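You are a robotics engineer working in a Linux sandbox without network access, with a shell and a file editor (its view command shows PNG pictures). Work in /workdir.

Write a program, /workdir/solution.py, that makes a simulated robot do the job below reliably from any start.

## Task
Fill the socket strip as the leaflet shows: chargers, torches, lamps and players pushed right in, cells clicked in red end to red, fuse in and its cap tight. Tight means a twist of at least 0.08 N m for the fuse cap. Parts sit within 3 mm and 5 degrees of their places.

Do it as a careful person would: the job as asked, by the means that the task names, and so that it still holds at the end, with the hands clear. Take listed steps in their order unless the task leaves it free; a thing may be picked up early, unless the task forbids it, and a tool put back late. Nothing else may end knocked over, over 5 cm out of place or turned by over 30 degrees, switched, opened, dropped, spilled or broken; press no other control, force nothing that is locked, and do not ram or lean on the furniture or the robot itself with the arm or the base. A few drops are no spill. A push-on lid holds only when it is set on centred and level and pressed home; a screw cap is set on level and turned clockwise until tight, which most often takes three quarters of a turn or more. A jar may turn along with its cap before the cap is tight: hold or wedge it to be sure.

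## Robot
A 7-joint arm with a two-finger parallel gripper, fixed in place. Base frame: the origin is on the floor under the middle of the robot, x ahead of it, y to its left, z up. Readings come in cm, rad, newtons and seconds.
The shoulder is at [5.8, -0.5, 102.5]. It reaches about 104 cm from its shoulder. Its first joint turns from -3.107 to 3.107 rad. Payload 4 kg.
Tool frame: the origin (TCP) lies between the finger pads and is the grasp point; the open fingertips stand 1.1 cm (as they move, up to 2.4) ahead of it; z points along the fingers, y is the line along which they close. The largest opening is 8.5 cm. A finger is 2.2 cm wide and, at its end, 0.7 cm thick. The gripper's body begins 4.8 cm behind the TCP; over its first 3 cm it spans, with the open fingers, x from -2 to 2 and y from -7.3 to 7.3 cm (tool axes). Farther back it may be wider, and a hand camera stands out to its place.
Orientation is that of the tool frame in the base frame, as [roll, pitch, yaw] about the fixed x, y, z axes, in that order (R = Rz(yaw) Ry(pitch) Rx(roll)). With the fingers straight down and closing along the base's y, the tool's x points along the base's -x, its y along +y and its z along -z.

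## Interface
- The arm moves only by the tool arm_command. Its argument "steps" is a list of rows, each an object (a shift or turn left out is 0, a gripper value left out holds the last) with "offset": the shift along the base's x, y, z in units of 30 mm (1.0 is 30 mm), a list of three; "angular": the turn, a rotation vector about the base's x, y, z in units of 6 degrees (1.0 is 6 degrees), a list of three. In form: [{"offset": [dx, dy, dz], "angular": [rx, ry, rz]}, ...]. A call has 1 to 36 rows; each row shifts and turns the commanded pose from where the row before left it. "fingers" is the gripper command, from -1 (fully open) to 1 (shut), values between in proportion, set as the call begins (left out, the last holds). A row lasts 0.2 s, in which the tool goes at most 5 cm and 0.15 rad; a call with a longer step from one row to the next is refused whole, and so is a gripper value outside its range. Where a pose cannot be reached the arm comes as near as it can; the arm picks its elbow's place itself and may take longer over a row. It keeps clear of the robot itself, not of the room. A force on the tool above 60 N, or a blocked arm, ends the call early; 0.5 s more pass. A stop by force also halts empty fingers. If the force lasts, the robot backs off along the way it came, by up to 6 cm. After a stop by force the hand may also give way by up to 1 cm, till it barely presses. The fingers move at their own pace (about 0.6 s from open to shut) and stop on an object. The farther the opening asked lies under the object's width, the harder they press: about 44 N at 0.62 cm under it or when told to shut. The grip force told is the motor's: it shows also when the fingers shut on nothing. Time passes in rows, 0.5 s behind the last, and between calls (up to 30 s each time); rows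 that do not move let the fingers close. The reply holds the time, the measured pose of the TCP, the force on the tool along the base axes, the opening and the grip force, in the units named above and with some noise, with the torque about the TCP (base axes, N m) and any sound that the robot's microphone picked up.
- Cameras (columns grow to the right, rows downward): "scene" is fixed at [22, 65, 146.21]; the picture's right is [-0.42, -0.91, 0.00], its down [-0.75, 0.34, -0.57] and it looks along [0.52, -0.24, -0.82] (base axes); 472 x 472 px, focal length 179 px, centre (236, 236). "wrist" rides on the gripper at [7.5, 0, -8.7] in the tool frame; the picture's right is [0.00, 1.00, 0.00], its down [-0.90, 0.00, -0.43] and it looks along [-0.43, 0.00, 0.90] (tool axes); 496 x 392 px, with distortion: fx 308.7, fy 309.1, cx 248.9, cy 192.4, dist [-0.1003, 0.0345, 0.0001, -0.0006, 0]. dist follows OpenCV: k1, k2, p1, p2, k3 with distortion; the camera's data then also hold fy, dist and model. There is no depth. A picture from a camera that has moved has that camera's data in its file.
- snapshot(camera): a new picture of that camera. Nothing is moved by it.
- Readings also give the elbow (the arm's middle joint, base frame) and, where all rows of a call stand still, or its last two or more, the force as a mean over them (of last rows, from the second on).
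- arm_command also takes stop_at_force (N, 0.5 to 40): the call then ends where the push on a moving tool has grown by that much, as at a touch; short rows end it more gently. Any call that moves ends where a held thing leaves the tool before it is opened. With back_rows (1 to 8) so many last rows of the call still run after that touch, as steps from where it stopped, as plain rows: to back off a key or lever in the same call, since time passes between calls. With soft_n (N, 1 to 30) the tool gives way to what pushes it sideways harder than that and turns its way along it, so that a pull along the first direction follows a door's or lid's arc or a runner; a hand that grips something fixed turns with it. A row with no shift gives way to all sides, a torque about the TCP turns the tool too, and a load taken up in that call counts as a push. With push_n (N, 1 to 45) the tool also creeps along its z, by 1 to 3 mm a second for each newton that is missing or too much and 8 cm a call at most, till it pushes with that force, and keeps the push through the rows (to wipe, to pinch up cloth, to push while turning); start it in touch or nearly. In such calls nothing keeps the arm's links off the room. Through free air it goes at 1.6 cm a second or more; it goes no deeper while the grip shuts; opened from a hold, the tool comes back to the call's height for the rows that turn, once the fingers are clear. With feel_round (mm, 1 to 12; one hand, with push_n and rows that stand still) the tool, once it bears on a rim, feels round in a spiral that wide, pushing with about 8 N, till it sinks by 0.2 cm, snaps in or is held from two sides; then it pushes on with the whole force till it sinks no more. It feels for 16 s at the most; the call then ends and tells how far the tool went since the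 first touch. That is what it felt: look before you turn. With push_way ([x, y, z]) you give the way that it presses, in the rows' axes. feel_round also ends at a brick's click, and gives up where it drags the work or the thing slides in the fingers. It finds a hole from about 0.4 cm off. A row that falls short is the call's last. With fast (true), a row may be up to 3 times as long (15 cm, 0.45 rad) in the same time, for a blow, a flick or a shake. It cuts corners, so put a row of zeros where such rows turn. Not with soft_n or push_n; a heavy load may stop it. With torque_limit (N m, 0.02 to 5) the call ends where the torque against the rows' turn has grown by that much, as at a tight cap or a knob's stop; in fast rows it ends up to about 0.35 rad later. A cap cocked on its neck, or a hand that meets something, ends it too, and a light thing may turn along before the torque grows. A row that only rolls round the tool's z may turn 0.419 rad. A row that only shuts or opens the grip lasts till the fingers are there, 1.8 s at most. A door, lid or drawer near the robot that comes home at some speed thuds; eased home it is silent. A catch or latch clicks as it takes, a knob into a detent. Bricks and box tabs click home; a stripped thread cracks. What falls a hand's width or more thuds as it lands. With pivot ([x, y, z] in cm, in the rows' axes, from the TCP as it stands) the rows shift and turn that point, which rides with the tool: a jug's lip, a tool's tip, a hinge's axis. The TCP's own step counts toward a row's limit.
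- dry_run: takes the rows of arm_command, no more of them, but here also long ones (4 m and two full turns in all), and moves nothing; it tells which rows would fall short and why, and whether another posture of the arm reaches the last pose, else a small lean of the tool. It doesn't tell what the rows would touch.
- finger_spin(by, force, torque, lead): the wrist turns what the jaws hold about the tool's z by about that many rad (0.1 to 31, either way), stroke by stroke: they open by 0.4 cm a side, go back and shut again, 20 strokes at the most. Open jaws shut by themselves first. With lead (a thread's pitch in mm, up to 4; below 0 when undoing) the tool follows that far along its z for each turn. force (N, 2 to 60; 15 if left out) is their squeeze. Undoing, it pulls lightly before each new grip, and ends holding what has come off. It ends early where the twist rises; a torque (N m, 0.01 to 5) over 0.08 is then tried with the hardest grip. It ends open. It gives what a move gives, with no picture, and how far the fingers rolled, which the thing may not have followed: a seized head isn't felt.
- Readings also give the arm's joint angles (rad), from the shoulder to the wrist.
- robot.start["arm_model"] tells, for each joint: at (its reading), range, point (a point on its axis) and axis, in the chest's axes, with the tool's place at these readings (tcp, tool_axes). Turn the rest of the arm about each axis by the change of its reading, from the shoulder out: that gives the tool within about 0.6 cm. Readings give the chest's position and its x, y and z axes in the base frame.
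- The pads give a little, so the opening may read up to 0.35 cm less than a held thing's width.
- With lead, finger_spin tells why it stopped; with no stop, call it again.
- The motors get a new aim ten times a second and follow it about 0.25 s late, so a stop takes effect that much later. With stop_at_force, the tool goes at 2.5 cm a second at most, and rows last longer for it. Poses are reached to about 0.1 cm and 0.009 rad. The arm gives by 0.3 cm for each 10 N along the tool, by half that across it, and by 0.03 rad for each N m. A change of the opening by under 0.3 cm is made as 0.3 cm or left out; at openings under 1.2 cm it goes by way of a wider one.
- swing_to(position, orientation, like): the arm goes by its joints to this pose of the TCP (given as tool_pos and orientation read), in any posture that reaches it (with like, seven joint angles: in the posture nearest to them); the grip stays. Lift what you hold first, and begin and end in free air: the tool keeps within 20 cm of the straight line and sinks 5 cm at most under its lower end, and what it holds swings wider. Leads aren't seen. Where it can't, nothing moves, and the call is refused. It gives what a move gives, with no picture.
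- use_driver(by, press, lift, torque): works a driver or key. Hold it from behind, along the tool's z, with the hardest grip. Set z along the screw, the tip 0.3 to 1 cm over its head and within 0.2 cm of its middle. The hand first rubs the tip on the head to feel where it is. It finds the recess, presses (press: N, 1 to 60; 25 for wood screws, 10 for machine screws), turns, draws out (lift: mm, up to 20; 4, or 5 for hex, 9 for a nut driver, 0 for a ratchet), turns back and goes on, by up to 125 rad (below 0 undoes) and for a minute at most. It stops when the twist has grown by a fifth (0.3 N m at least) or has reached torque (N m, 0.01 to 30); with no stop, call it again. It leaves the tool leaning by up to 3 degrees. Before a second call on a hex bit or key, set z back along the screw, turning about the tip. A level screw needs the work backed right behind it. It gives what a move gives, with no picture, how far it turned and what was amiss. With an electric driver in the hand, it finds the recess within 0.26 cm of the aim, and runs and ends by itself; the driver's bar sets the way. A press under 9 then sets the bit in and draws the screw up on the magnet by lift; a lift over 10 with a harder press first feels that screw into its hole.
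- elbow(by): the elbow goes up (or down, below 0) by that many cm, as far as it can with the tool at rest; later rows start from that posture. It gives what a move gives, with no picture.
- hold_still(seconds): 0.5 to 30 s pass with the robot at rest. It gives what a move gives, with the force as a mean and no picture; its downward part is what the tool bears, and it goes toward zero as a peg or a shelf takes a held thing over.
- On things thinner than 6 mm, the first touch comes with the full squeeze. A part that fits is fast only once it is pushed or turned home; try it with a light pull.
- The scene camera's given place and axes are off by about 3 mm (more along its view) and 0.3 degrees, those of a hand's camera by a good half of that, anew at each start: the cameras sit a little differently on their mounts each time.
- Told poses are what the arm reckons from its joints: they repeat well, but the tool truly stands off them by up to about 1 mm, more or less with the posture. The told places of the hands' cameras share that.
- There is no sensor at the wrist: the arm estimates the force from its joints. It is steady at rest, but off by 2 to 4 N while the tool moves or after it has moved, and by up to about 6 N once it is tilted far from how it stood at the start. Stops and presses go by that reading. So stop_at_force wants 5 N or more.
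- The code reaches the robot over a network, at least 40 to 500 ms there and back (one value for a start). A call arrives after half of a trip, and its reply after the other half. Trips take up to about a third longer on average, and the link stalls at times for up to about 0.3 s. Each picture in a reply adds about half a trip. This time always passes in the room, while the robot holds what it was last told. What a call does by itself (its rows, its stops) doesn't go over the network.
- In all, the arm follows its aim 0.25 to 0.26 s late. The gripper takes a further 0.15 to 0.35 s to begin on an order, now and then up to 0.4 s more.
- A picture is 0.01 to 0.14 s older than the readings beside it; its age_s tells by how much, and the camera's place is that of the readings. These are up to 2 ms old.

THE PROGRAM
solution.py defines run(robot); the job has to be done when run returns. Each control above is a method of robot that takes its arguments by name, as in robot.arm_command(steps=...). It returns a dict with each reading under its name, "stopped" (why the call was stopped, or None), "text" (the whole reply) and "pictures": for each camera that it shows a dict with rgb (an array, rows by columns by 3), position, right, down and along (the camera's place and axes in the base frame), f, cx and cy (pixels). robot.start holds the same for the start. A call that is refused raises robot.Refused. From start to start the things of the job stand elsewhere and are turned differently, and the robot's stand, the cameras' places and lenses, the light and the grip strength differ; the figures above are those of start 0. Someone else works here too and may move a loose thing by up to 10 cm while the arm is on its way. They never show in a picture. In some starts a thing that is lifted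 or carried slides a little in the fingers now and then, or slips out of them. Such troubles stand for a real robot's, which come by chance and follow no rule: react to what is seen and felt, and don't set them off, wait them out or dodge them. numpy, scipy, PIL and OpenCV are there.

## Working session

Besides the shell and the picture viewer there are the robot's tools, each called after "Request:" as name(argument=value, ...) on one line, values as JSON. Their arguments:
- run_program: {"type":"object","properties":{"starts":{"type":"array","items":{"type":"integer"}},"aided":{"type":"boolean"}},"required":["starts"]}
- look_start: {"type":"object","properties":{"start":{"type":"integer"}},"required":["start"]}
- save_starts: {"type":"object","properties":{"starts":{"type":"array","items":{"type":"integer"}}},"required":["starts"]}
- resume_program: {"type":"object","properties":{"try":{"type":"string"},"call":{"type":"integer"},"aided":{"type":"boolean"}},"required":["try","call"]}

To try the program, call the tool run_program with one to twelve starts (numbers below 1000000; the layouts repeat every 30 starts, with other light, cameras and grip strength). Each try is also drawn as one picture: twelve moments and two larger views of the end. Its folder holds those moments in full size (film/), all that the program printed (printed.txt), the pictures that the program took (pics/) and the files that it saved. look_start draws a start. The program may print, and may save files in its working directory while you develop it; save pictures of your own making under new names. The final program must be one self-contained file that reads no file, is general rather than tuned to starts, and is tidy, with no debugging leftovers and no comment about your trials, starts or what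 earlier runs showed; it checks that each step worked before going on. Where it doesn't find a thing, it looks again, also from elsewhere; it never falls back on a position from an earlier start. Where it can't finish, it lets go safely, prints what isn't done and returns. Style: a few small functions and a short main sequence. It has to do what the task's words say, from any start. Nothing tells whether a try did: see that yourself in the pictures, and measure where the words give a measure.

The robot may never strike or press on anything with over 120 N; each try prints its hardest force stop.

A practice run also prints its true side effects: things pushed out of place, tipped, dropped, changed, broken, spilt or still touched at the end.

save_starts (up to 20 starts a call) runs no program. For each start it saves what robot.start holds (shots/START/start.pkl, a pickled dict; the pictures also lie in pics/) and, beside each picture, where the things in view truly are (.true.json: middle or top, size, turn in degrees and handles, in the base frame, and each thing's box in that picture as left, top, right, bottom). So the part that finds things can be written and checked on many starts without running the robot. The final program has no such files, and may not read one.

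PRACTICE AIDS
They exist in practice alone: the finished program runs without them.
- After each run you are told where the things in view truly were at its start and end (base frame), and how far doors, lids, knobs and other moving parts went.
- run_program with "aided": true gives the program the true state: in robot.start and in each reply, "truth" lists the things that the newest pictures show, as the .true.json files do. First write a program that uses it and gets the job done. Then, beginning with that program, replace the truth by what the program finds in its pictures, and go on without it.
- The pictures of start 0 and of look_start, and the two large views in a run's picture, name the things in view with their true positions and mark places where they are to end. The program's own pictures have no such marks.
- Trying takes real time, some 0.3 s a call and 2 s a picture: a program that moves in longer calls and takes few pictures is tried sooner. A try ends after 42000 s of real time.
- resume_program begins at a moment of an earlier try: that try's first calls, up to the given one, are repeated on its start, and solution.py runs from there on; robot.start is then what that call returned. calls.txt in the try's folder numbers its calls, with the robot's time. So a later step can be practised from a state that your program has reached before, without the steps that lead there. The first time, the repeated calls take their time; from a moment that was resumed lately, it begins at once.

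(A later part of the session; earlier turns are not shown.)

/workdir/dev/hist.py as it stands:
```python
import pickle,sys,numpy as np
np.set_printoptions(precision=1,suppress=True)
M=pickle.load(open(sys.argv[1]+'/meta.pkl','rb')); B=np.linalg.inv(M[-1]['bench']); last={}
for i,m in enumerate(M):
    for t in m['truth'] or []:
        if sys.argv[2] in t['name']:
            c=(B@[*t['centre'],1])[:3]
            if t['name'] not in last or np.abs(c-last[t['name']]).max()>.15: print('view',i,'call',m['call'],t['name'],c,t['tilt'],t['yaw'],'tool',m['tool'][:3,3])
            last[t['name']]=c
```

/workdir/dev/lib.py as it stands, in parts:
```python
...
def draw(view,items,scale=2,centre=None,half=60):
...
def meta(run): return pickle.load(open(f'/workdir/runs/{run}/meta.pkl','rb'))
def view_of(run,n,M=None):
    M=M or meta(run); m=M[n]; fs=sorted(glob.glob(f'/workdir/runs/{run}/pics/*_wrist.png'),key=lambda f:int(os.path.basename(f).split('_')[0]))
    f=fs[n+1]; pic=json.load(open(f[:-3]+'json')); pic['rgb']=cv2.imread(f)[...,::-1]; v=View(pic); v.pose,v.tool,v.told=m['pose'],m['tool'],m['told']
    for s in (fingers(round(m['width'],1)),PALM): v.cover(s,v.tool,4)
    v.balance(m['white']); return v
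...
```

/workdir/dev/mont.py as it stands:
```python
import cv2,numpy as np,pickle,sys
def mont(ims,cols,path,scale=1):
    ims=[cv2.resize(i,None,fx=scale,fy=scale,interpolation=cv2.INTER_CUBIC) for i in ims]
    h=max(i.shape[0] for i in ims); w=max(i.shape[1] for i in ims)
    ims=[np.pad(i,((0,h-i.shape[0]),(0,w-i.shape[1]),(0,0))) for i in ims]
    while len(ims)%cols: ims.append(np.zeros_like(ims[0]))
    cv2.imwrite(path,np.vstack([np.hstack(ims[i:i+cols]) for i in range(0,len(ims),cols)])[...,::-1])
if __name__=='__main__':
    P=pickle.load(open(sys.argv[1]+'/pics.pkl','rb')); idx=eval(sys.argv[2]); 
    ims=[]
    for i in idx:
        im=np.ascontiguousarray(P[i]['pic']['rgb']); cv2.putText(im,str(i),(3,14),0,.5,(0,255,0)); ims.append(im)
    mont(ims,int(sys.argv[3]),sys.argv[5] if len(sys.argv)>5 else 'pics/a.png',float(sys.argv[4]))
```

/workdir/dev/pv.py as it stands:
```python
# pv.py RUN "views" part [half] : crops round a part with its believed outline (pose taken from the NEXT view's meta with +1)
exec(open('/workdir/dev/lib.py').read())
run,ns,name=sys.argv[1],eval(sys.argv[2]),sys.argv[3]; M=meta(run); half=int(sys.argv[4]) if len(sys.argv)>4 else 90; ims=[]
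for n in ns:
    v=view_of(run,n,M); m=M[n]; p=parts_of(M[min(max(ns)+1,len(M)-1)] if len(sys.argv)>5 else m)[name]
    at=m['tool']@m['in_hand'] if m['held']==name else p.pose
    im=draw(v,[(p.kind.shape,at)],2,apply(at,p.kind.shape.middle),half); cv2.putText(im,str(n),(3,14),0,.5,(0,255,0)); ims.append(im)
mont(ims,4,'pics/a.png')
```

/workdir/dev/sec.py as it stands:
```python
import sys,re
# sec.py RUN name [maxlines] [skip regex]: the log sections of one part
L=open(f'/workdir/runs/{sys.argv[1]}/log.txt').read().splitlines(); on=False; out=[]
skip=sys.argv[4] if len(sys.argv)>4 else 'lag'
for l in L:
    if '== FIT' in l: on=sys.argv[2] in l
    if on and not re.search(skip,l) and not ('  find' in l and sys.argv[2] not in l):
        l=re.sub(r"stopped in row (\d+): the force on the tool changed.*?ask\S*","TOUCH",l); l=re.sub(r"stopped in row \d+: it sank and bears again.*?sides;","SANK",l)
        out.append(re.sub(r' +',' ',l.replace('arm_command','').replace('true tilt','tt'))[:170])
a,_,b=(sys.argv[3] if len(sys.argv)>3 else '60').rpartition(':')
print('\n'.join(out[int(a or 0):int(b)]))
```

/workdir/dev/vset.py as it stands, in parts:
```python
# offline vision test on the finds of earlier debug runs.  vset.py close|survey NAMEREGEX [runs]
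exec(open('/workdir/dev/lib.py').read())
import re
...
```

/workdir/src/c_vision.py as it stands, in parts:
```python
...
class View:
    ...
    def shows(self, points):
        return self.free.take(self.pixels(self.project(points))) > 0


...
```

```bash
cd /workdir && cat src/c_vision.py
```

```text
# ---------------------------------------------------------------- the height map

MAP_CORNER, MAP_SIZE, MAP_STEP = np.array([-50.0, -22.0]), (1050, 540), 0.1
MAP_X, MAP_Y = np.float32(np.indices(MAP_SIZE) * MAP_STEP + MAP_CORNER[:, None, None])


def map_cells(points):
    cells = ((points[..., :2] - np.float32(MAP_CORNER)) / MAP_STEP + 0.5).astype(np.int32)
    return np.clip(cells[..., 0], 0, MAP_SIZE[0] - 1), np.clip(cells[..., 1], 0, MAP_SIZE[1] - 1)


def pile(heights, shape, at, tones=None):
    """Raises the height map to the top of the shape; notes in 'tones' how bright it is from above."""
    for (colour, corners), planes in zip(shape.solids, np.split(shape.planes @ inverse(at), shape.first[1:])):
        i, j = map_cells(apply(at, corners))
        patch = np.s_[i.min():i.max() + 1, j.min():j.max() + 1]
        x, y = (np.float32(np.mgrid[patch]).T * MAP_STEP + MAP_CORNER).T
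        top, bottom = np.full(x.shape, np.inf), np.full(x.shape, -np.inf)
        for a, b, c, d in planes:
            level = -(a * x + b * y + d) / np.copysign(max(abs(c), 1e-4), c)
            np.minimum(top, level, out=top) if not np.signbit(c) else np.maximum(bottom, level, out=bottom)
        higher = (top > bottom) & (top > heights[patch])
        heights[patch][higher] = top[higher]
        if tones is not None:
            tones[patch][higher] = COLOURS[colour][1][0]
    return heights


def padded(heights, margin):
    size = 2 * int(round(margin / MAP_STEP)) + 1
    return cv2.dilate(heights, cv2.getStructuringElement(cv2.MORPH_ELLIPSE, (size, size))) + margin


def in_sight(points, eye, heights):
    """Whether the line from each point to the eye stays over the height map."""
    line = points[..., None, :] + unit(eye - points)[..., None, :] * np.geomspace(0.3, 12, 20)[:, None]
    return (line[..., 2] + 0.1 > heights[map_cells(line)]).all(-1)


# ---------------------------------------------------------------- seeing

# A colour has a spread, and runs from its lit to its shaded tint. A tint is (brightness, red over green,
# green over blue), in logarithms and relative to the white of the strip. Steel also mirrors any other tint.
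COLOURS = {
    "white": (0.05, (0.15, -0.02, -0.04), (-0.6, 0.06, 0.15)),
    "grey": (0.05, (-0.3, -0.04, -0.08), (-1.15, 0.08, 0.22)),
    "black": (0.06, (-1.0, -0.04, -0.08), (-2.1, 0.15, 0.3)),
    "hole": (0.1, (-1.15, 0.0, 0.0), (-2.2, 0.16, 0.3)),
    "void": (0.15, (-2.4, 0.1, 0.2), (-2.8, 0.05, 0.1)),
    "steel": (0.09, (0.1, -0.06, -0.12), (-0.85, 0.15, 0.25)),
    "brass": (0.16, (-0.45, 0.2, 0.85), (-1.4, 0.3, 1.0)),
    "brown": (0.06, (-0.45, 0.2, 0.22), (-1.4, 0.3, 0.5)),
    "teal": (0.14, (-0.5, -0.6, -0.09), (-1.1, -0.65, 0.05), (-1.9, -0.8, 0.15)),
    "purple": (0.11, (-0.5, 0.18, -0.5), (-1.2, 0.3, -0.48), (-1.9, 0.48, -0.7)),
    "red": (0.12, (-0.4, 0.65, -0.08), (-0.85, 1.02, 0.1), (-1.6, 0.78, 0.3)),
    "green": (0.12, (-0.4, -0.45, 0.25), (-0.85, -0.68, 0.5), (-1.6, -0.3, 0.62)),
    "blue": (0.1, (-0.55, -0.35, -0.68), (-1.4, -0.1, -0.15)),
    "pink": (0.09, (-0.1, 0.48, -0.32), (-1.05, 0.57, 0.06)),
    "orange": (0.11, (-0.4, 0.57, 0.68), (-1.3, 0.66, 0.8)),
    "yellow": (0.12, (-0.2, 0.13, 0.7), (-0.8, 0.21, 1.55), (-1.5, 0.28, 1.05)),
    "wood": (0.06, (-0.2, 0.08, 0.15), (-1.6, 0.16, 0.35)),
    "table": (0.05, (-0.4, 0.1, 0.08), (-1.8, 0.16, 0.2)),
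    "shadow": (0.08, (-1.3, 0.2, 0.5), (-1.9, 0.32, 1.0)),
    "wall": (0.07, (-0.35, 0.2, 0.7), (-1.0, 0.25, 0.85))}
TINT_CORNER, TINT_STEP, TINT_SIZE = np.array([-2.8, -1.3, -1.1]), np.array([0.1, 0.03, 0.05]), (36, 92, 64)
DIRECTIONS = sphere(260)
SKIN_POINTS, EDGE_POINTS, BORDER = 64, 72, 24
TRUST_RESTING, TRUST_SEATED, TRUST_UNMOVED, TRUST_ASTRAY = 1.2, 1.3, 1.15, 0.85


def colour_table():
    """For each colour and each tint: how sure it is that the tint is this colour and not the background."""
    tints, likeness = np.indices(TINT_SIZE).reshape(3, -1).T * TINT_STEP + TINT_CORNER, {}
    for name, (scatter, *course) in COLOURS.items():
        scale = np.array([0.25, scatter, 1.7 * scatter])
        course = np.linspace(course[:-1], course[1:], 30).reshape(-1, 3)
        likeness[name] = (1 + KDTree(course / scale).query(tints / scale)[0] ** 2 / 8) ** -5
    background = 0.03 + 0.7 * likeness["table"] + 0.4 * likeness["wood"] + 0.5 * (likeness["wall"] + likeness["shadow"])
    return np.float32([np.maximum(own / (own + background), 0.5 * (name == "steel")) for name, own in likeness.items()])


COLOUR_TABLE = colour_table()


def colour_numbers(shape):
    return np.array([list(COLOURS).index(colour) for colour, _ in shape.solids])


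class View:
    """A picture without its lens distortion. Its camera's 'pose' is in the bench frame."""

    def __init__(self, picture):
        rows, columns = picture["rgb"].shape[:2]
        lens = np.array([[picture["f"], 0, picture["cx"]], [0, picture.get("fy", picture["f"]), picture["cy"]], [0, 0, 1]])
        self.lens = lens + np.outer([BORDER, BORDER, 0], Z)
        x, y = cv2.initUndistortRectifyMap(lens, np.array(picture.get("dist", [0] * 5), float), None, self.lens,
                                           (columns + 2 * BORDER, rows + 2 * BORDER), cv2.CV_32FC1)
        self.rgb = cv2.remap(np.float32(picture["rgb"]), x, y, cv2.INTER_CUBIC, borderMode=cv2.BORDER_REPLICATE).clip(0)
        self.free = np.uint8((x > 2) & (y > 2) & (x < columns - 3) & (y < rows - 3))
        self.free[[0, -1]] = self.free[:, [0, -1]] = 0
        axes = np.column_stack([picture["right"], picture["down"], picture["along"]])
        self.pose = self.told = pose(picture["position"], Rotation.from_matrix(axes).as_matrix())

    def balance(self, white):
        logs = np.log(cv2.GaussianBlur(self.rgb, (0, 0), 0.6) / np.float32(white) + 0.04)
        tints = logs @ np.float32([[1 / 3, 1, 0], [1 / 3, -1, 1], [1 / 3, 0, -1]])
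        cells = np.round((tints - TINT_CORNER) / TINT_STEP).astype(int)
        self.codes = np.ravel_multi_index(np.moveaxis(cells, -1, 0), TINT_SIZE, mode="clip").astype(np.int32)
        self.tints = tints * np.float32([1, 1, 0.7])
        self.roots = np.sqrt(self.rgb / np.float32(white))

    def cover(self, shape, at, margin):
        """Marks what the shape hides, and a margin of pixels round it, as not free."""
        for solid in (apply(inverse(self.pose) @ at, points) for _, points in shape.solids):
            rays = (solid / np.maximum(solid[:, 2:], 0.5)) @ self.lens.T
            rim = cv2.convexHull(np.int32(rays[:, :2].round()))
            cv2.fillConvexPoly(self.free, rim, 0)
            cv2.polylines(self.free, [rim], True, 0, 2 * margin)

    def project(self, points):
        rays = apply(np.float32(self.lens @ inverse(self.pose)[:3]), points)
        return rays[..., :2] / np.maximum(rays[..., 2:], 1e-3)

    def pixels(self, spots):
        """Indices into the flattened picture; spots outside it fall on its rim, which is never free."""
        rows, columns = self.free.shape
        return (np.clip(spots[..., 1] + 0.5, 0, rows - 1).astype(np.int32) * columns
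                + np.clip(spots[..., 0] + 0.5, 0, columns - 1).astype(np.int32))

    def shows(self, points):
        return self.free.take(self.pixels(self.project(points))) > 0


@lru_cache(maxsize=None)
def template(shape, direction):
    """What the shape shows from one of the DIRECTIONS: skin and edge points, the edges' sides, the colours, and
    which edges are on its outline."""
    eye = shape.middle + DIRECTIONS[direction] * 25
    skin, facing, skin_solid = shape.faces(eye)
    edge, _, side, edge_solid = shape.outline(eye)
    i, j = spread(facing, SKIN_POINTS)[0], spread(np.ones(len(edge)), EDGE_POINTS)[0]
    sides = np.vstack([0 * skin[i], -side[j], side[j]])
    colours = colour_numbers(shape)[np.concatenate([skin_solid[i], edge_solid[j]])]
    outermost = ~shape.hides(2 * (edge[j] + 0.1 * side[j]) - eye, eye)
    return np.float32(np.vstack([skin[i], edge[j], edge[j]])), np.float32(sides), colours, outermost


def agreement(shape, poses, views, step=0.13, heights=None):
    """From 0 to 1 for each pose: the shape's colours are where they should be, and change across its edges."""
    sums, counts, edges = np.zeros((2, len(poses))), np.zeros((2, len(poses))), np.s_[:, SKIN_POINTS:]
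    for view in views:
        eyes = np.einsum("nji,nj->ni", poses[:, :3, :3], view.pose[:3, 3] - poses[:, :3, 3]) - shape.middle
        used, which = np.unique((np.float32(eyes) @ np.float32(DIRECTIONS.T)).argmax(1), return_inverse=True)
        points, sides, colours, outermost = (np.array(column) for column in zip(*(template(shape, d) for d in used)))
        points = apply(np.float32(poses), (points + step * sides)[which])
        pixels = view.pixels(view.project(points))
        inner, outer = pixels[:, :-EDGE_POINTS], pixels[:, -EDGE_POINTS:]
        match = COLOUR_TABLE[colours[which], view.codes.take(inner)]
        tints = view.tints.reshape(-1, 3)
        contrast = tints.take(inner[edges], 0) - tints.take(outer, 0)
        contrast = np.einsum("nmk,nmk->nm", contrast, contrast)
        beyond = COLOUR_TABLE[colours[which][edges], view.codes.take(outer)] * outermost[which]
        match[edges] = (0.25 + 0.75 * match[edges]) * (1 - 0.6 * beyond ** 2) * contrast / (contrast + 0.04)
        weight = view.free.take(inner) * (20 / np.linalg.norm(eyes, axis=1, keepdims=True))
        if heights is not None:
            weight *= in_sight(points[:, :-EDGE_POINTS], view.pose[:3, 3], heights)
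        sums += np.add.reduceat(match * weight, [0, SKIN_POINTS], axis=1).T
        counts += np.add.reduceat(weight, [0, SKIN_POINTS], axis=1).T
    return np.sqrt(((sums + 2) / (counts + 10)).prod(0))


def edge_misses(shape, at, view, reach, heights):
    """The shape's edges against the nearest edges in the picture: for each point its place, the pixels
    that it should move, and the pixels that it moves by for each cm along the bench's axes."""
    eye = view.pose[:3, 3]
    points, along, side, solid = shape.outline(apply(inverse(at), eye))
    points, along, side = apply(at, points), along @ at[:3, :3].T, side @ at[:3, :3].T
    spots = view.project(points)
    across = unit(view.project(points + 0.01 * along) - spots)[:, ::-1] * [1, -1]
    gain = np.stack([((view.project(points + 0.01 * axis) - spots) * across).sum(1) * 100 for axis in (X, Y, Z)], 1)
    outward = np.sign((gain * side).sum(1, keepdims=True))
    steps = np.arange(-reach - 2, reach + 2.01, 0.25)
    lines = np.float32(spots[:, None] + (across * outward)[:, None] * steps[:, None])
    pixels = view.pixels(lines)
    keep = view.free.take(pixels).all(1) & (True if heights is None else in_sight(points, eye, heights))
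    if not keep.any():
        return np.zeros((0, 3)), np.zeros(0), np.zeros((0, 3))
    profile = cv2.remap(view.roots, lines[keep], None, cv2.INTER_CUBIC)
    slope = np.linalg.norm(profile[:, 4:] - profile[:, :-4], axis=2)
    before, here, after = slope[:, 5:-7], slope[:, 6:-6], slope[:, 7:-5]
    own = COLOUR_TABLE[colour_numbers(shape)[solid[keep], None], view.codes.take(pixels[keep])]
    polarity = 0.3 + own[:, :-16] * (1 - 0.5 * own[:, 16:])
    merit = ((here >= before) & (here >= after) & (here > 0.025)) * np.minimum(here, 0.15) * polarity
    best = np.arange(len(merit)), (merit * np.exp(-0.5 * (steps[8:-8] / reach) ** 2)).argmax(1)
    bend = np.maximum(2 * here[best] - before[best] - after[best], 1e-6)
    misses = steps[8:-8][best[1]] + 0.125 * (after[best] - before[best]) / bend
    found = merit[best] > 0
    return points[keep][found], misses[found], (gain * outward)[keep][found]


def twist_rows(points, gain, centre):
    return np.hstack([gain, np.cross(points - centre, gain)])


def robust_solve(rows, misses, scale, stiffness, drift):
    """The change that fits most of the misses, held back by a prior from which we have already drifted."""
    change = np.zeros(rows.shape[1])
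    for width in (3 * scale, 2 * scale, scale, scale, scale):
        weighted = rows.T / (1 + ((misses - rows @ change) / width) ** 2) ** 2 / (1 + scale ** 2)
        change = np.linalg.solve(weighted @ rows + stiffness, weighted @ misses - stiffness @ drift)
    return change


def leeway(shift, degrees, axes=np.eye(3)):
    """The stiffness of a prior that leaves so much play along and about the axes."""
    both = np.kron(np.eye(2), axes)
    return both @ np.diag(np.concatenate([np.ones(3) * shift, np.ones(3) * degrees * DEG]) ** -2.0) @ both.T


def refine(shape, at, views, stiffness, heights=None, reaches=(4, 3, 2, 1.5)):
    """The pose nearby at which the shape's edges lie on those in the pictures."""
    drift = np.zeros(6)
    for reach in reaches:
        points, misses, gain = map(np.concatenate, zip(*(edge_misses(shape, at, v, reach, heights) for v in views)))
        change = robust_solve(twist_rows(points, gain, apply(at, shape.middle)), misses, 0.4 * reach, stiffness, drift)
        at, drift = nudged(at, shape.middle, change), drift + change
    return at


def distinct(shape, poses, scores, count, apart):
    """The best of the poses, no two of them with all corners nearer to each other than 'apart'."""
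    probes, chosen, scores = apply(poses, shape.middle + np.diag(np.ptp(shape.corners, axis=0) / 2)), [], scores.copy()
    while len(chosen) < count and scores.max() > 0:
        chosen.append(scores.argmax())
        scores[np.linalg.norm(probes - probes[chosen[-1]], axis=2).max(1) < apart] = 0
    return poses[chosen]


def climb(shape, poses, views, play, rng, axes=np.eye(3)):
    """Moves each pose by shrinking random steps to where it agrees best with the pictures."""
    blur = min(0.35, 0.3 * np.ptp(shape.corners, axis=0).min())
    for share in np.geomspace(1, 0.2, 8):
        changes = rng.normal(size=(len(poses), 40, 6)) * play * share @ np.kron(np.eye(2), axes.T)
        changes[:, 0] = 0
        tries = nudged(poses[:, None], shape.middle, changes).reshape(-1, 4, 4)
        scores = agreement(shape, tries, views, max(0.13, blur * share ** 0.6)).reshape(len(poses), -1)
        weights = np.exp((scores - scores.max(1, keepdims=True)) / (0.3 * scores.std(1, keepdims=True) + 1e-6))
        poses = nudged(poses, shape.middle, np.einsum("nm,nmk->nk", weights / weights.sum(1, keepdims=True), changes))
    return poses


def coloured_spots(colour, size, views, heights, count):
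    """Places over the height map round which all views show the colour."""
    step = min(0.7, size / 2)
    grid = np.float32(np.moveaxis(np.mgrid[WALL_X:50:step, TABLE_FRONT:19:step, step + 0.1:12:1.7 * step], 0, -1))
    total, seen = np.zeros(grid.shape[:3]), np.full(grid.shape[:3], 0.3)
    for view in views:
        match = COLOUR_TABLE[list(COLOURS).index(colour)].take(view.codes)
        blur = 0.3 * size * view.lens[0, 0] / view.pose[2, 3]
        match = cv2.GaussianBlur(match, (0, 0), blur) - 0.6 * cv2.GaussianBlur(match, (0, 0), 2.5 * blur)
        pixels = view.pixels(view.project(grid))
        total += match.take(pixels) * view.free.take(pixels)
        seen += view.free.take(pixels)
    over = grid[..., 2] - padded(heights, 0.4 * step)[map_cells(grid)]
    scores, spots = total / seen * ((over > 0) & (over < 10 * step)), []
    while len(spots) < count and scores.max() > 0.06:
        spots.append(grid[np.unravel_index(scores.argmax(), scores.shape)])
        scores[np.linalg.norm(grid[..., :2] - spots[-1][:2], axis=-1) < 1 + 0.7 * size] = 0
    return spots


def at_rest(shape, poses, heights, ground):
    """From 0 to 1 for each pose: the shape neither floats over the ground nor is sunk in the heights."""
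    points = apply(np.float32(poses), np.float32(shape.surface(shape.radius / 3)))
    cells = map_cells(points)
    floating = (points[..., 2] - ground[cells]).min(1).clip(0)
    return np.exp(-floating / 3) * (points[..., 2] > heights[cells] - 0.3).mean(1)


def settled(shape, at, heights):
    """The pose into which the shape sinks and tips under its weight."""
    ground = cv2.erode(heights, np.ones((5, 5))) - 5 * (MAP_Y < TABLE_FRONT)
    for _ in range(3):
        points = apply(at, shape.surface(shape.radius / 10))
        rises = twist_rows(points, np.tile(Z, (len(points), 1)), apply(at, shape.middle))[:, 2:5]
        gaps = points[:, 2] - ground[map_cells(points)]
        near = (gaps > -0.7) & (gaps < 2)
        change = linprog([1, 0, 0], -rises[near], gaps[near], bounds=[(-1, 2), (-0.15, 0.15), (-0.15, 0.15)]).x
        at = nudged(at, shape.middle, np.array([0, 0, *change, 0]))
    return at


def laid(shape, at, views, heights):
    """The pose nearby at which the shape both rests and has its edges on those in the pictures."""
    for reaches in ((4, 3), (2, 1.5)):
        at = refine(shape, settled(shape, at, heights), views, leeway(np.array([0.3, 0.3, 0.01]), np.array([0.2, 0.2, 8])), heights, reaches)
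    return at


def nearest_views(views, point):
    return sorted((v for v in views if v.shows(point)), key=lambda v: np.linalg.norm(v.pose[:3, 3] - point))[:3]


def fitted(shape, poses, views, heights):
    """The poses with their edges brought onto those in the pictures, the first two also at rest; each behind its agreement."""
    free = np.array([refine(shape, at, views, leeway(0.3, 8), heights) for at in poses])
    poses = np.concatenate([free, [laid(shape, at, views, heights) for at in free[:2]]])
    scores = agreement(shape, poses, views, heights=heights) * at_rest(shape, poses, heights, padded(heights, 0.5))
    return list(zip(scores * np.where(np.arange(len(poses)) < len(free), 1, TRUST_RESTING), poses))


def search(kind, spots, views, heights, rng):
    """Resting poses near the spots that agree with the pictures, each behind its agreement."""
    shape, seeds, ground, results = kind.shape, [], padded(heights, 0.5), []
    for spot in spots:
        near = nearest_views(views, spot)
        poses = spun(Z, rng.uniform(0, 360, 1500)) @ kind.rests[rng.integers(len(kind.rests), size=1500)]
        poses[:, :2, 3] += spot[:2] - apply(poses, kind.anchor)[:, :2] + rng.normal(size=(1500, 2)) * (0.2 + 0.15 * kind.size)
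        poses[:, 2, 3] += rng.uniform(0, 1.2, 1500) + rng.choice([0, 0, max(ground[map_cells(spot)] - 1.2, 0)], 1500)
        scores = agreement(shape, poses, near, 0.35) * at_rest(shape, poses, heights, ground)
        seeds.append((scores.max(), distinct(shape, poses, scores, 10, 0.5 * shape.radius), near))
    for first, poses, near in sorted(seeds, key=lambda seed: -seed[0])[:3]:
        if len(poses) and all(first > 0.6 * score for score, _ in results):
            poses = climb(shape, poses, near, np.array([0.4, 0.4, 0.4, 0.16, 0.16, 0.2]), rng)
            results += fitted(shape, distinct(shape, poses, agreement(shape, poses, near, heights=heights), 4, 0.5), near, heights)
    return results


def locate(kind, seats, last, false_leads, views, heights, rng):
    """The part's agreement with the pictures and its pose, away from the false leads. Less is asked of a pose in one of
    the seats, and more of one among the neighbour's things; of two that are as good, that near the last one wins."""
    def fresh(point):
        return all(np.linalg.norm((point - lead)[:2]) > 2 for lead in false_leads)

    def unmoved(at):
        return last is not None and np.linalg.norm(apply(at - last, shape.middle)) < 1.5

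    shape, spots = kind.shape, coloured_spots(kind.colour, kind.size, views, heights, 6 + len(false_leads))
    results = search(kind, filter(fresh, spots), views, heights, rng)
    if last is not None and (near := nearest_views(views, apply(last, shape.middle))):
        results += fitted(shape, [last], near, heights)
    results = [(score * TRUST_ASTRAY ** (at[0, 3] > NEIGHBOURS_X), at) for score, at in results]
    for at in seats:
        near = nearest_views(views, apply(at, shape.middle))
        if near and agreement(shape, at[None], near, 0.3, heights)[0] > 0.3:
            at = refine(shape, at, near, leeway(0.06, 1), heights)
            results.append((TRUST_SEATED * agreement(shape, at[None], near, heights=heights)[0], at))
    results = [(score, at) for score, at in results if fresh(apply(at, shape.middle))]
    return max(results, key=lambda result: result[0] * TRUST_UNMOVED ** unmoved(result[1]), default=(0, None))
```

```bash
cd /workdir && python dev/hist.py runs/027_start1 rechargeable | tail -8; python dev/pv.py 027_start1 "[89,90,91,100]" "cell 4" 90 1; cat dev/lib.py
```

```text
view 302 call 1024 rechargeable cell [11.2 11.   7.5] 9 -45.0 tool [ 6.4  7.4 18.5]
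view 302 call 1024 rechargeable cell [ 9.5 -3.2  3. ] 71 -128.0 tool [ 6.4  7.4 18.5]
view 302 call 1024 rechargeable cell [-5.2 11.   7.6] 9 -45.0 tool [ 6.4  7.4 18.5]
view 302 call 1024 rechargeable cell [-5.2  8.1  7.6] 9 -45.0 tool [ 6.4  7.4 18.5]
view 303 call 1026 rechargeable cell [11.2 11.   7.5] 9 -45.0 tool [ 2.8 10.  18.9]
view 303 call 1026 rechargeable cell [ 9.5 -3.2  3. ] 71 -128.0 tool [ 2.8 10.  18.9]
view 303 call 1026 rechargeable cell [-5.2 11.   7.6] 9 -45.0 tool [ 2.8 10.  18.9]
view 303 call 1026 rechargeable cell [-5.2  8.1  7.6] 9 -45.0 tool [ 2.8 10.  18.9]
import sys,glob,pickle,time,json
sys.path.insert(0,'/workdir/dev')
for f in sorted(glob.glob('/workdir/src/*.py')): exec(compile(open(f).read(),f,'exec'))
from mont import mont
np.set_printoptions(precision=2,suppress=True,linewidth=170)
def true_bench(i):
    T=json.load(open(f'/workdir/shots/{i%30}/pics/000_scene.true.json'))
    return T
def bench_of(things):
    ref={'pink':-3.6,'blue':-8.6,'orange':-18.6,'green':-28.6}
    for t in things:
        c=t['name'].split()[0]
        if c in ref and t['tilt']==0: return pose(t['centre'][:2]+[73])@spun(Z,t['yaw'])@pose([-ref[c],8.5,0])
def true_bench(i): return bench_of(json.load(open(f'/workdir/shots/{i%30}/pics/000_scene.true.json'))['things'])
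def start_offset(i):
    s=pickle.load(open(f'/workdir/shots/{i}/start.pkl','rb'))
    tool=pose(s['tool_pos'],Rotation.from_euler('xyz',s['orientation']).as_matrix())
    return s['pictures']['wrist']['position']-(tool@CAMERA)[:3,3]
def load7(i):
    P=pickle.load(open(f'/workdir/runs/007_start{i}/pics.pkl','rb')); off=start_offset(i); V=[]
    for p in P:
        v=View(p['pic']); v.pose=v.told=pose(-off)@v.told; v.cover(fingers(8.5),v.told@inverse(CAMERA),6); V.append(v)
    return P,V
def tw(e): return np.concatenate([e[:3,3],np.degrees(turn_vector(e[:3,:3]))])
def draw(view,items,scale=2,centre=None,half=60):
    im=np.uint8(view.rgb.clip(0,255)); x0=y0=0
    if centre is not None:
        c=view.project(np.array(centre,float)); x0,y0=int(c[0])-half,int(c[1])-half
        im=cv2.warpAffine(im,np.float32([[1,0,-x0],[0,1,-y0]]),(2*half,2*half))
    im=cv2.resize(im,None,fx=scale,fy=scale,interpolation=cv2.INTER_CUBIC)
    for shape,at in items:
        if at is None: continue
        pts=shape.outline(apply(inverse(at),view.pose[:3,3]))[0]
        for p in (view.project(apply(at,pts))-[x0,y0]+.5)*scale-.5:
            if abs(p).max()<5000: cv2.circle(im,(int(p[0]*8),int(p[1]*8)),6,(0,255,0),-1,cv2.LINE_AA,3)
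    return im
def truth_of(P):
    T={}
    for p in P[:5]:
        B=pose(p['o']+[0,0,73],p['B'])
        for t in p['truth']:
            n=t['name']; k='cell' if 'rechargeable' in n else 'cap' if 'cap' in n else n.split()[0]
            c=apply(inverse(B),t['centre']); L=T.setdefault(k,[])
            L[:]=[x for x in L if k=='cell' and np.linalg.norm(x[0]-c)>1]+[(c,t['tilt'],(t['yaw']-np.degrees(np.arctan2(B[1,0],B[0,0]))+180)%360-180)]
    return T
def cal7(i):
    P,V=load7(i); b,m,white=pickle.load(open('/workdir/dev/cal7.pkl','rb'))[i]
    for v in V:
        v.cover(Shape(WRIST.solids[0]),v.told@inverse(CAMERA),6); v.balance(white); v.pose=inverse(b)@v.told@m
    return P,V
import os
def meta(run): return pickle.load(open(f'/workdir/runs/{run}/meta.pkl','rb'))
def view_of(run,n,M=None):
    M=M or meta(run); m=M[n]; fs=sorted(glob.glob(f'/workdir/runs/{run}/pics/*_wrist.png'),key=lambda f:int(os.path.basename(f).split('_')[0]))
    f=fs[n+1]; pic=json.load(open(f[:-3]+'json')); pic['rgb']=cv2.imread(f)[...,::-1]; v=View(pic); v.pose,v.tool,v.told=m['pose'],m['tool'],m['told']
    for s in (fingers(round(m['width'],1)),PALM): v.cover(s,v.tool,4)
    v.balance(m['white']); return v
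def parts_of(m):
    P=[p for s in leaflet() for p in s]
    for p,(n,at,done) in zip(P,m['parts']):
        p.pose,p.done=at,done
        if at is not None and 'v2' not in m and n.split()[-1] in ('torch','lamp','player'): p.pose=at@pose(-.3*Z)
    return {p.name:p for p in P}
def ground_of(P,*without):
    h=FURNITURE.copy()
    for p in P.values():
        if p.pose is not None and p.name not in without: pile(h,p.kind.shape,p.pose)
    return h
def truth_at(m,key):
    t=[t for t in m['truth'] if key in t['name']][0]; return apply(inverse(m['bench']),t['centre']),t['tilt'],(t['yaw']-np.degrees(np.arctan2(m['bench'][1,0],m['bench'][0,0]))+180)%360-180
```

View /workdir/pics/a.png

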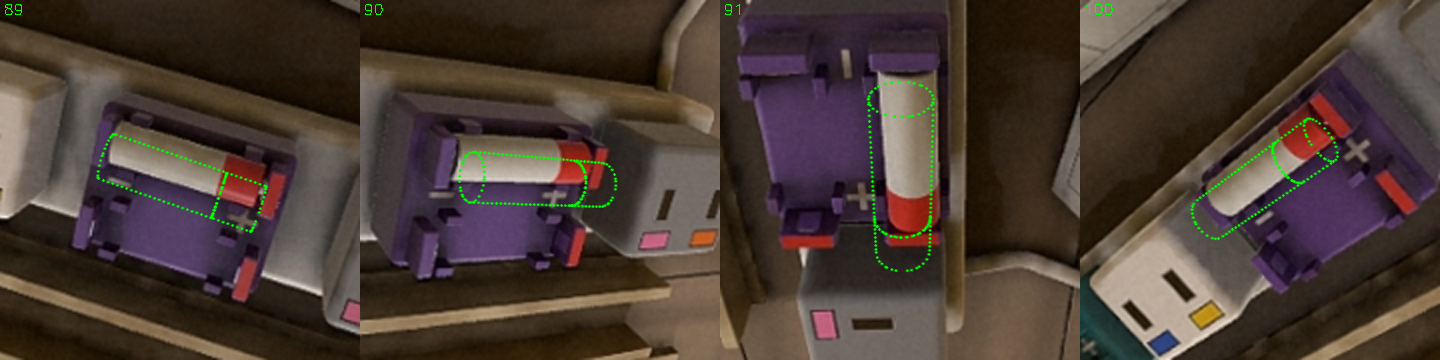

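```bash
cd /workdir && cat > dev/at.py <<'E'
# at.py RUN "views" "[x,y,z]" [half]: crops round a bench point
exec(open('/workdir/dev/lib.py').read())
run,ns,pt=sys.argv[1],eval(sys.argv[2]),eval(sys.argv[3]); M=meta(run); half=int(sys.argv[4]) if len(sys.argv)>4 else 60; ims=[]
for n in ns:
    v=view_of(run,n,M)
    if not v.shows(np.array(pt,float)): continue
    im=draw(v,[],180//half,pt,half); cv2.putText(im,str(n),(3,14),0,.5,(0,255,0)); ims.append(im)
mont(ims[:8],4,'pics/a.png')
E
python dev/at.py 027_start1 "range(84,91)" "[9.5,-3.2,3]" 60; cat src/b_things.py
```

```text
# ---------------------------------------------------------------- the things of the job
# Bench frame: x along the strip from its fuse end, y away from the robot, z up from the table top.

STRIP_Y, STRIP_TOP = 9.5, 4.0
SOCKET_X = -13.43 + 8.2 * np.arange(5)
HOLDER_X, NECK_TOP = -22.33, 4.57
RAIL_TOP, TRAY_TOP, RACK_TOP, SHELF_Y = 3.0, 0.75, 1.6, -8.5
SLOT_X = -28.61 + 5.0 * np.arange(6)
CUP_X, CRADLES = 24.36, ((9.35, -6.25), (9.4, -10.75), (17.85, -6.35), (17.85, -10.6))
TABLE_HEIGHT, TABLE_FRONT, WALL_X, LEAFLET_Y, NEIGHBOURS_X = 73.0, -16.5, -42.0, 16.5, 39.5
CHARGER_TOP, BAY_FLOOR, PLUG, PITCH = 3.6, 2.75, 0.9, 0.15
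CHARGER_ORDER = ("black", "teal", "white", "purple", "grey")
PORTS = {"black": ("red", "green"), "white": ("blue", "yellow"), "grey": ("pink", "orange")}
PORT_X, BAY_Y = (-1.4, 1.4), (-1.5, 1.5)
PINS = ((1.18, 0.0, 0.8, 0.4, 2.3), (-1.04, 1.11, 0.4, 0.64, 1.8), (-1.04, -1.11, 0.4, 0.64, 1.8))


def pins():
    return [("brass", box(x, y, sx, sy, -length, 0)) for x, y, sx, sy, length in PINS]


def usb_charger(colour):
    marks = [("hole", mark(x, 0, 0.56, 1.35, CHARGER_TOP)) for x in PORT_X]
    marks += [(c, mark(x, -1.56, 1.42, 0.74, CHARGER_TOP)) for x, c in zip(PORT_X, PORTS[colour])]
    return Shape((colour, box(0, 0, 5.2, 4.8, 0, CHARGER_TOP, 0.4)), *marks, *pins())


def cell_charger(colour):
    solids = [(colour, box(0, 0, 6.8, 5.2, 0, BAY_FLOOR, 0.25)), ("steel", mark(2.0, 0, 1.05, 0.22, BAY_FLOOR)),
              ("steel", mark(-2.0, 0, 0.85, 0.22, BAY_FLOOR))]
    for y in BAY_Y:
        solids += [(colour, box(x, y, 0.49, 1.55, BAY_FLOOR - 0.2, 3.98)) for x in (-2.81, 2.81)]
        solids += [(colour, box(x, y + side, 0.6, 0.28, BAY_FLOOR - 0.2, 3.53)) for x in (-1.9, 1.9) for side in (-0.9, 0.9)]
        solids += [("red", mark(2.81, y, 0.5, 1.56, 4.0))]
    return Shape(*solids, *pins())


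def gadget(*solids):
    return Shape(*solids, ("steel", box(0, 0, 0.45, 1.2, -PLUG, 0)))


def torch(colour):
    return gadget((colour, box(0, 0, 1.2, 2.0, 0, 4.55, 0.25)), (colour, rod((0.72, 4.5), (1.03, 5.15), (1.05, 6.0))),
                  ("steel", rod((0.88, 5.95), (0.88, 6.005))))


def lamp(colour):
    return gadget((colour, box(0, 0, 1.2, 2.0, 0, 3.5, 0.25)), ("white", box(0, 0, 1.0, 1.8, 3.1, 7.2, 0.37)))


def player(colour):
    wheel = apply(pose([0, 0, 1.69]) @ spun(Y, 90), rod((0.7, -0.615), (0.7, 0.615)))
    return gadget((colour, box(0, 0, 1.2, 2.5, 0, 5.6, 0.3)), ("steel", box(0, 0, 1.22, 1.6, 3.17, 5.0)), ("steel", wheel))


def strip():
    solids = [("white", box(1.96, STRIP_Y, 43.78, 6.4, -0.5, STRIP_TOP, 0.5)),
              ("white", box(-22.5, STRIP_Y, 5.15, 6.4, -0.5, 3.1, 0.5))]
    for colour, rings in (("black", ((1.2, 3.1), (1.2, 3.95))), ("brass", ((0.72, 3.9), (0.72, NECK_TOP))),
                          ("hole", ((0.345, 4.5), (0.345, NECK_TOP + 0.005)))):
        solids.append((colour, rod(*rings, x=HOLDER_X, y=STRIP_Y)))
    for x0, colour in zip(SOCKET_X, CHARGER_ORDER):
        solids += [("hole", mark(x0 + x, STRIP_Y + y, sx + 0.11, sy + 0.11, STRIP_TOP)) for x, y, sx, sy, _ in PINS]
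        solids.append((colour, mark(x0, STRIP_Y - 2.25, 2.55, 0.83, STRIP_TOP)))
    return Shape(*solids)


def stands():
    solids = [box(0, 0, 52, 6, 0, 0.5), box(0, 2, 52, 0.66, 0.5, RAIL_TOP), box(0, -2, 52, 0.66, 0.5, RAIL_TOP),
              box(-16.1, SHELF_Y, 30, 4, 0, RACK_TOP), box(18.45, SHELF_Y, 26, 8, 0, TRAY_TOP),
              rod((0.9, TRAY_TOP), (0.9, 1.67), x=CUP_X, y=SHELF_Y)]
    solids += [box(x + end, y + side, 0.6, 0.4, TRAY_TOP, 1.6)
               for (x, y), end, side in product(CRADLES, (-1.85, 1.85), (-0.85, 0.85))]
    return Shape(*[("wood", points) for points in solids])


STRIP, STANDS = strip(), stands()
STRIP_MARKS = Shape(*[solid for solid in STRIP.solids if solid[0] != "white"])
FUSE = Shape(("brown", rod((0.3, 0.5), (0.3, 2.0))), ("steel", rod((0.31, 0), (0.31, 0.5))),
             ("steel", rod((0.31, 2.0), (0.31, 2.5))))
CAP = Shape(("black", rod((1.32, 0), (1.3, 1.9), (1.12, 2.17))), ("black", rod((1.1, 2.12), (1.1, 2.175))),
            ("void", rod((0.78, -0.005), (0.78, 0.05))))
CELL = Shape(("white", rod((0.72, -2.42), (0.72, 1.2))), ("red", rod((0.72, 1.2), (0.72, 2.44))))
SHAPES = {"black": usb_charger("black"), "white": usb_charger("white"), "grey": usb_charger("grey"),
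          "teal": cell_charger("teal"), "purple": cell_charger("purple"), "red": torch("red"), "yellow": torch("yellow"),
          "green": lamp("green"), "orange": lamp("orange"), "blue": player("blue"), "pink": player("pink")}


def finger_reach(width):
    """How far the fingertips stand ahead of the TCP."""
    return np.sqrt(32.5 - (width / 2 - 0.52) ** 2) - 3.25


@lru_cache(maxsize=None)
def fingers(width):
    tip, inner, solids = finger_reach(width), width / 2, []
    for side in (-1, 1):
        def link(half, *outline):
            return "black", np.array([[x, side * y, z] for x in (-half, half) for y, z in outline])
        solids += [link(1.1, (inner, tip), (inner + 0.68, tip), (inner, tip - 3.8), (inner + 0.68, tip - 3.8)),
                   link(0.8, (inner + 0.6, tip - 0.4), (inner + 1.2, tip - 1.0), (inner + 1.6, tip - 3.8), (inner + 0.6, tip - 3.8)),
                   link(1.6, (inner + 0.2, tip - 4.1), (inner + 1.6, tip - 3.8), (inner + 3.1, tip - 4.7),
                        (max(inner + 3.3, 5.4), -5.2), (max(inner + 2, 6.4), -7.5), (5.0, -9.5), (0.5, -9.5))]
    return Shape(*solids)


PALM = Shape(("black", box(0, 0, 4.2, 8.8, -9.0, -4.8)))
WRIST = Shape(*PALM.solids, ("black", rod((3.8, -8.2), (3.9, -14.0))),
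              ("white", rod((4.7, -14.0), (4.9, -36.0))), ("black", box(1.9, 0, 15.8, 3.8, -13.5, -7.9)),
              ("white", box(4.2, 0, 8.4, 9.4, -19.0, -13.5)))
CAMERA = pose([7.5, 0, -8.7]) @ spun(Y, -25.53) @ spun(Z, 90)
```

View /workdir/pics/a.png

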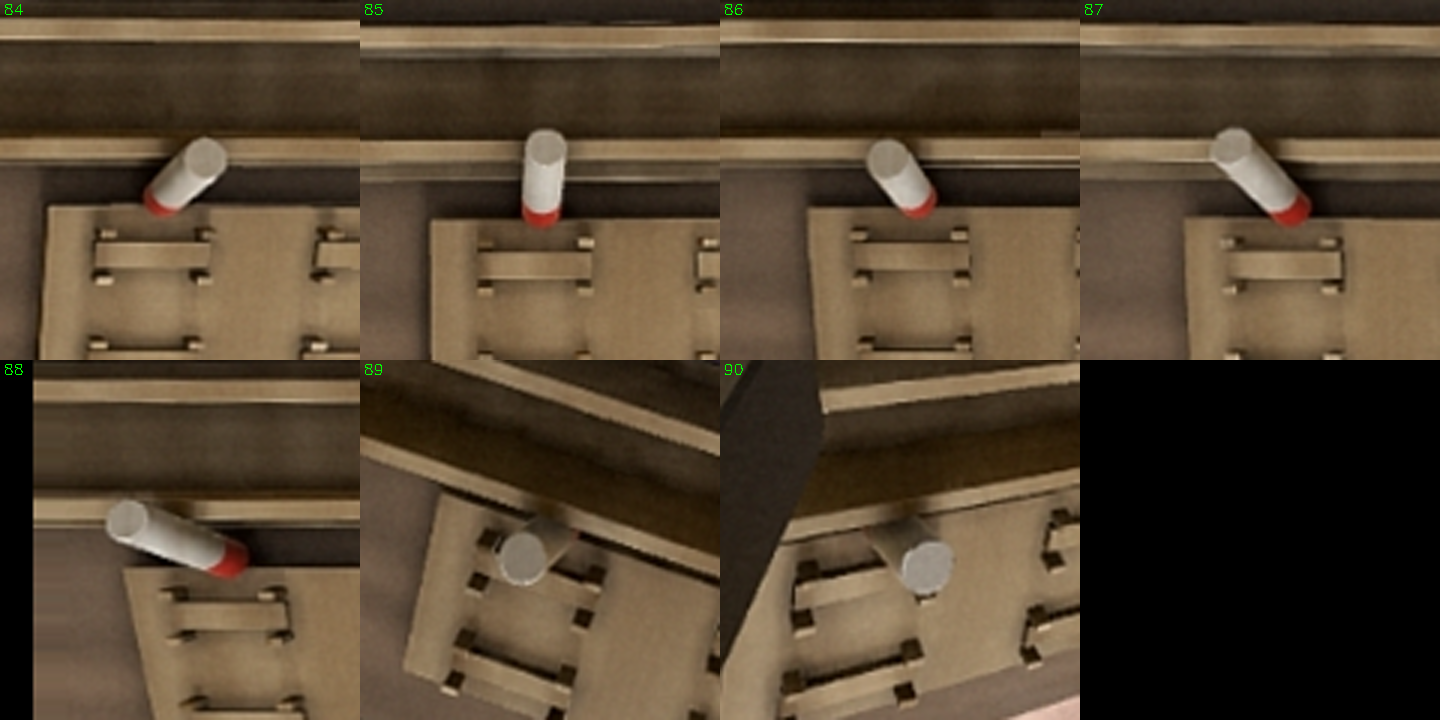

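```bash
cd /workdir && python dev/sec.py 027_start4 "cell 4" 70 "lag|glimpse" ; echo; python dev/sec.py 027_start7 "cell 4" 80 "lag|glimpse|lower True"
```

```text
 752 == FIT cell 4 #387 view 87
 760 find cell 4 0.68 at [ 10.22 -10.75 1.46] tilt 90 err [-0.07 -0.04 -0.44] tt 11 views [88, 89]
 760 plan [ 9.42 -10.79 3.7 ] lean 20 slant 0 yaw 3 w 1.4 askew 0 -> goal 0.2s
 764 in_view 0.74 cell 4 at [ 10.22 -10.75 1.46] tilt 90 err [-0.07 -0.04 -0.44] tt 11 view 90
 769 lower True off [-0.02 -0.03 -0.03] 0.3 F 2.0 J [ 0.12 0.77 0.57 2.03 -0.17 0.32 -1.08]
 772 hold 0.47 best 0.47 at -0.1 w 1.4 at [ 10.23 -10.69 3.94] tilt 90 err [-0.07 0.03 -0.36] tt 11 view 91
 781 hold 0.50 best 0.50 at -0.1 w 1.4 at [11.01 8.13 10.57] tilt 90 err [ 0.05 0.04 -0.43] tt 11 view 92
 781 put [11.91 8. 9.68] lean 20 slant 0 yaw 180
 787 lower False off [-0.01 0.09 0.8 ] 0.3 F 1.0 J [-0.71 1.17 -0.59 0.73 0.22 1.47 1.94]
 799 press 10.46/8 10.25/12 10.01/16 9.62/19 9.56/25 9.42/27 9.42/30 9.42/33 9.41/37 end 9.43/2 
 799 PRINT cell 4: it did not click in
 802 hold 0.52 best 0.52 at -0.1 w 1.4 at [11.09 8.03 10.43] tilt 90 err [ 0.02 0.05 -0.57] tt 14 view 93
 802 put [11.91 8. 9.68] lean 20 slant 0 yaw 180
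 807 lower True off [0.03 0.05 0.27] 0.3 F 5.3 J [-0.72 1.17 -0.59 0.75 0.22 1.45 1.95]
 818 press 9.93/12 9.75/16 9.53/21 9.49/23 9.45/26 9.44/29 9.43/34 9.43/36 end 9.44/0 
 818 PRINT cell 4: it did not click in
 818 #429 z 12.52 F [1.4, 0.9, -0.6] Tz -0.17 w 1.36 {'heard': 'pop'}
 820 hold 0.51 best 0.51 at -0.1 w 1.36 at [11.07 8.03 10.54] tilt 90 err [ 0.11 0.04 -0.76] tt 16 view 94
 820 put [11.91 8. 9.68] lean 20 slant 0 yaw 180
 825 lower False off [0.18 0.02 1.07] 0.4 F 1.1 J [-0.71 1.16 -0.58 0.74 0.21 1.46 1.94]
 828 tap [12.16 8. ] z 10.53 F 5.1
 830 tap [11.66 8. ] z 10.70 F 5.3
 834 tap [11.91 8. ] z 10.66 F 6.1
 836 tap [12.16 8. ] z 10.63 F 5.8
 840 #445 z 9.43 F [-2.4, 1.4, 17.7] Tz 0.26 w 1.36 {'heard': 'snap'}
 843 press 10.30/8 10.01/10 9.85/15 9.43/18 end 9.44/0 snap
 847 in_view 0.63 cell 4 at [11.08 8. 7.47] tilt 90 err [-0.09 0.01 -0.43] tt 15 view 95

 651 == FIT cell 4 #325 view 76
 658 find cell 4 0.86 at [ 17.81 -10.58 1.9 ] tilt 91 err [-0.08 0.05 -0.01] tt 8 views [77, 78]
 658 plan [ 17.84 -10.58 4.15] lean 1 slant 0 yaw -0 w 1.4 askew 0 -> goal 0.4s
 666 in_view 0.64 cell 4 at [ 17.81 -10.58 1.9 ] tilt 91 err [-0.08 0.05 -0.01] tt 8 view 79
 675 hold 0.54 best 0.54 at 0.0 w 1.4 at [ 17.81 -10.46 3.97] tilt 91 err [-0.07 0.03 0.07] tt 8 view 80
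 675 #339 z 8.64 F [-0.9, 1.6, 0.6] Tz 0.2 w 0.0 stopped in row 5: the held thing left the tool; the commanded pose is 
 677 PRINT cell 4: the arm was stopped on its way (stopped in row 5: the held thing left the tool; the commanded pose is now the measured one)
 677 PRINT cell 4: it slipped out of the fingers
 681 == FIT cell 4 #342 view 80
 681 == SURVEY #342
 720 find cell 4 0.71 at [16.36 -6.58 1.46] tilt 90 err [-0.11 -0.18 -0.44] tt 41 views [89, 90]
 720 plan [16.28 -6.24 3.29] lean 20 slant -0 yaw -79 w 4.9 askew 0 -> [ 17.85 -10.6 1.87 0. -90. 0. ] 1.1s
 727 #365 elbow z 7.51 F [-1.5, 0.4, 0.5] Tz 0.23 w 8.53 {'out of reach, approached as far as the arm can': 'row 1'}
 735 in_view 0.58 cell 4 at [16.36 -6.58 1.46] tilt 90 err [-0.11 -0.18 -0.44] tt 41 view 91
 741 lower False off [-0.02 0.04 0.57] 0.4 F 1.0 J [ 0.75 1. 0.69 1.46 -0.38 1.12 -2.2 ]
 742 lower False off [0.1 0.05 0.57] 0.3 F 0.4 J [ 0.74 1. 0.69 1.46 -0.37 1.12 -2.2 ]
 742 PRINT cell 4: the fingers met something on their way down
 746 == FIT cell 4 #375 view 91
 746 == SURVEY #375
 788 find cell 4 0.69 at [16.49 -6.56 1.46] tilt 90 err [ 0.02 -0.16 -0.44] tt 41 views [100, 101]
 788 plan [16.71 -7.14 3.77] lean 18 slant -15 yaw 14 w 1.4 askew 0 -> goal 0.2s
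 794 in_view 0.42 cell 4 at [16.49 -6.56 1.46] tilt 90 err [ 0.02 -0.16 -0.44] tt 41 view 102
 806 PRINT cell 4: the fingers closed to 1.81 cm, not 1.4 cm
 810 == FIT cell 4 #405 view 102
 810 == SURVEY #405
 849 find cell 4 0.72 at [16.52 -6.47 1.46] tilt 90 err [ 0.12 -0.14 -0.44] tt 42 views [111, 112]
 849 plan [16.8 -7.03 3.77] lean 18 slant -15 yaw 20 w 1.4 askew 0 -> goal 0.2s
 857 in_view 0.41 cell 4 at [16.52 -6.47 1.46] tilt 90 err [ 0.12 -0.14 -0.44] tt 42 view 113
 869 PRINT cell 4: the fingers closed to 1.83 cm, not 1.4 cm
 873 == FIT cell 4 #436 view 113
 873 == SURVEY #436
 913 find cell 4 0.68 at [16.52 -6.46 1.46] tilt 90 err [-0.1 -0.21 -0.44] tt 39 views [122, 123]
 913 plan [16.75 -7.05 3.77] lean 18 slant -15 yaw 15 w 1.4 askew 0 -> goal 0.2s
 920 in_view 0.49 cell 4 at [16.52 -6.46 1.46] tilt 90 err [-0.1 -0.21 -0.44] tt 39 view 124
 932 PRINT cell 4: the fingers closed to 1.81 cm, not 1.4 cm
 936 == FIT cell 4 #467 view 124
 936 == SURVEY #467
 975 #488 elbow z 9.31 F [-1.8, 1.7, -0.7] Tz 0.11 w 8.53 {'out of reach, approached as far as the arm can': 'row 1'}
 979 find cell 4 0.69 at [16.68 -6.39 1.46] tilt 90 err [ 0.07 -0.14 -0.44] tt 39 views [133, 134]
 979 MAKE ROOM
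 979 SHOVE [17.51 -3.93 3.97] lean 20 slant 0 yaw 0 by [ 0. -3. 0.] 3.7s
1001 == FIT cell 4 #499 view 134
1008 find cell 4 0.66 at [16.77 -6.6 1.46] tilt 90 err [ 0.08 -0.14 -0.44] tt 32 views [135, 136]
1008 plan [16.73 -7.22 3.76] lean 15 slant 15 yaw 178 w 1.4 askew 0 -> goal 0.2s
1015 in_view 0.49 cell 4 at [16.77 -6.6 1.46] tilt 90 err [ 0.08 -0.14 -0.44] tt 32 view 137
1026 PRINT cell 4: the fingers closed to 1.72 cm, not 1.4 cm
1031 == FIT cell 4 #513 view 137
1031 == SURVEY #513
1070 find cell 4 0.64 at [16.63 -6.38 1.88] tilt 91 err [-0.05 0.09 -0.02] tt 42 views [146, 147]
1070 plan [17.05 -6.4 4.22] lean 11 slant 0 yaw -2 w 1.4 askew 0 -> goal 0.2s
1075 in_view 0.61 cell 4 at [16.63 -6.38 1.88] tilt 91 err [-0.05 0.09 -0.02] tt 42 view 148
1084 hold 0.50 best 0.50 at 0.0 w 1.4 at [16.71 -6.33 3.94] tilt 91 err [ 0.03 -0. -0.06] tt 47 view 149
1087 hold 0.53 best 0.53 at -0.2 w 1.4 at [11.13 8.06 10.47] tilt 90 err [ 0.04 0.02 -0.02] tt 48 view 150
1087 put [11.46 8. 9.81] lean 10 slant 0 yaw 0
1092 lower False off [ 0.08 -0.02 0.47] 0.3 F -0.2 J [ 0.52 0.9 0.33 1.21 -0.45 1.19 -0.89]
1094 #548 z 9.83 F [-4.5, -2.8, 9.3] Tz 0.16 w 1.4 {'heard': 'snap'}
1096 press 10.28/6 9.83/9 end 9.83/2 snap
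1100 in_view 0.70 cell 4 at [11.08 8. 7.47] tilt 90 err [-0.09 0.04 -0.03] tt 48 view 151
```

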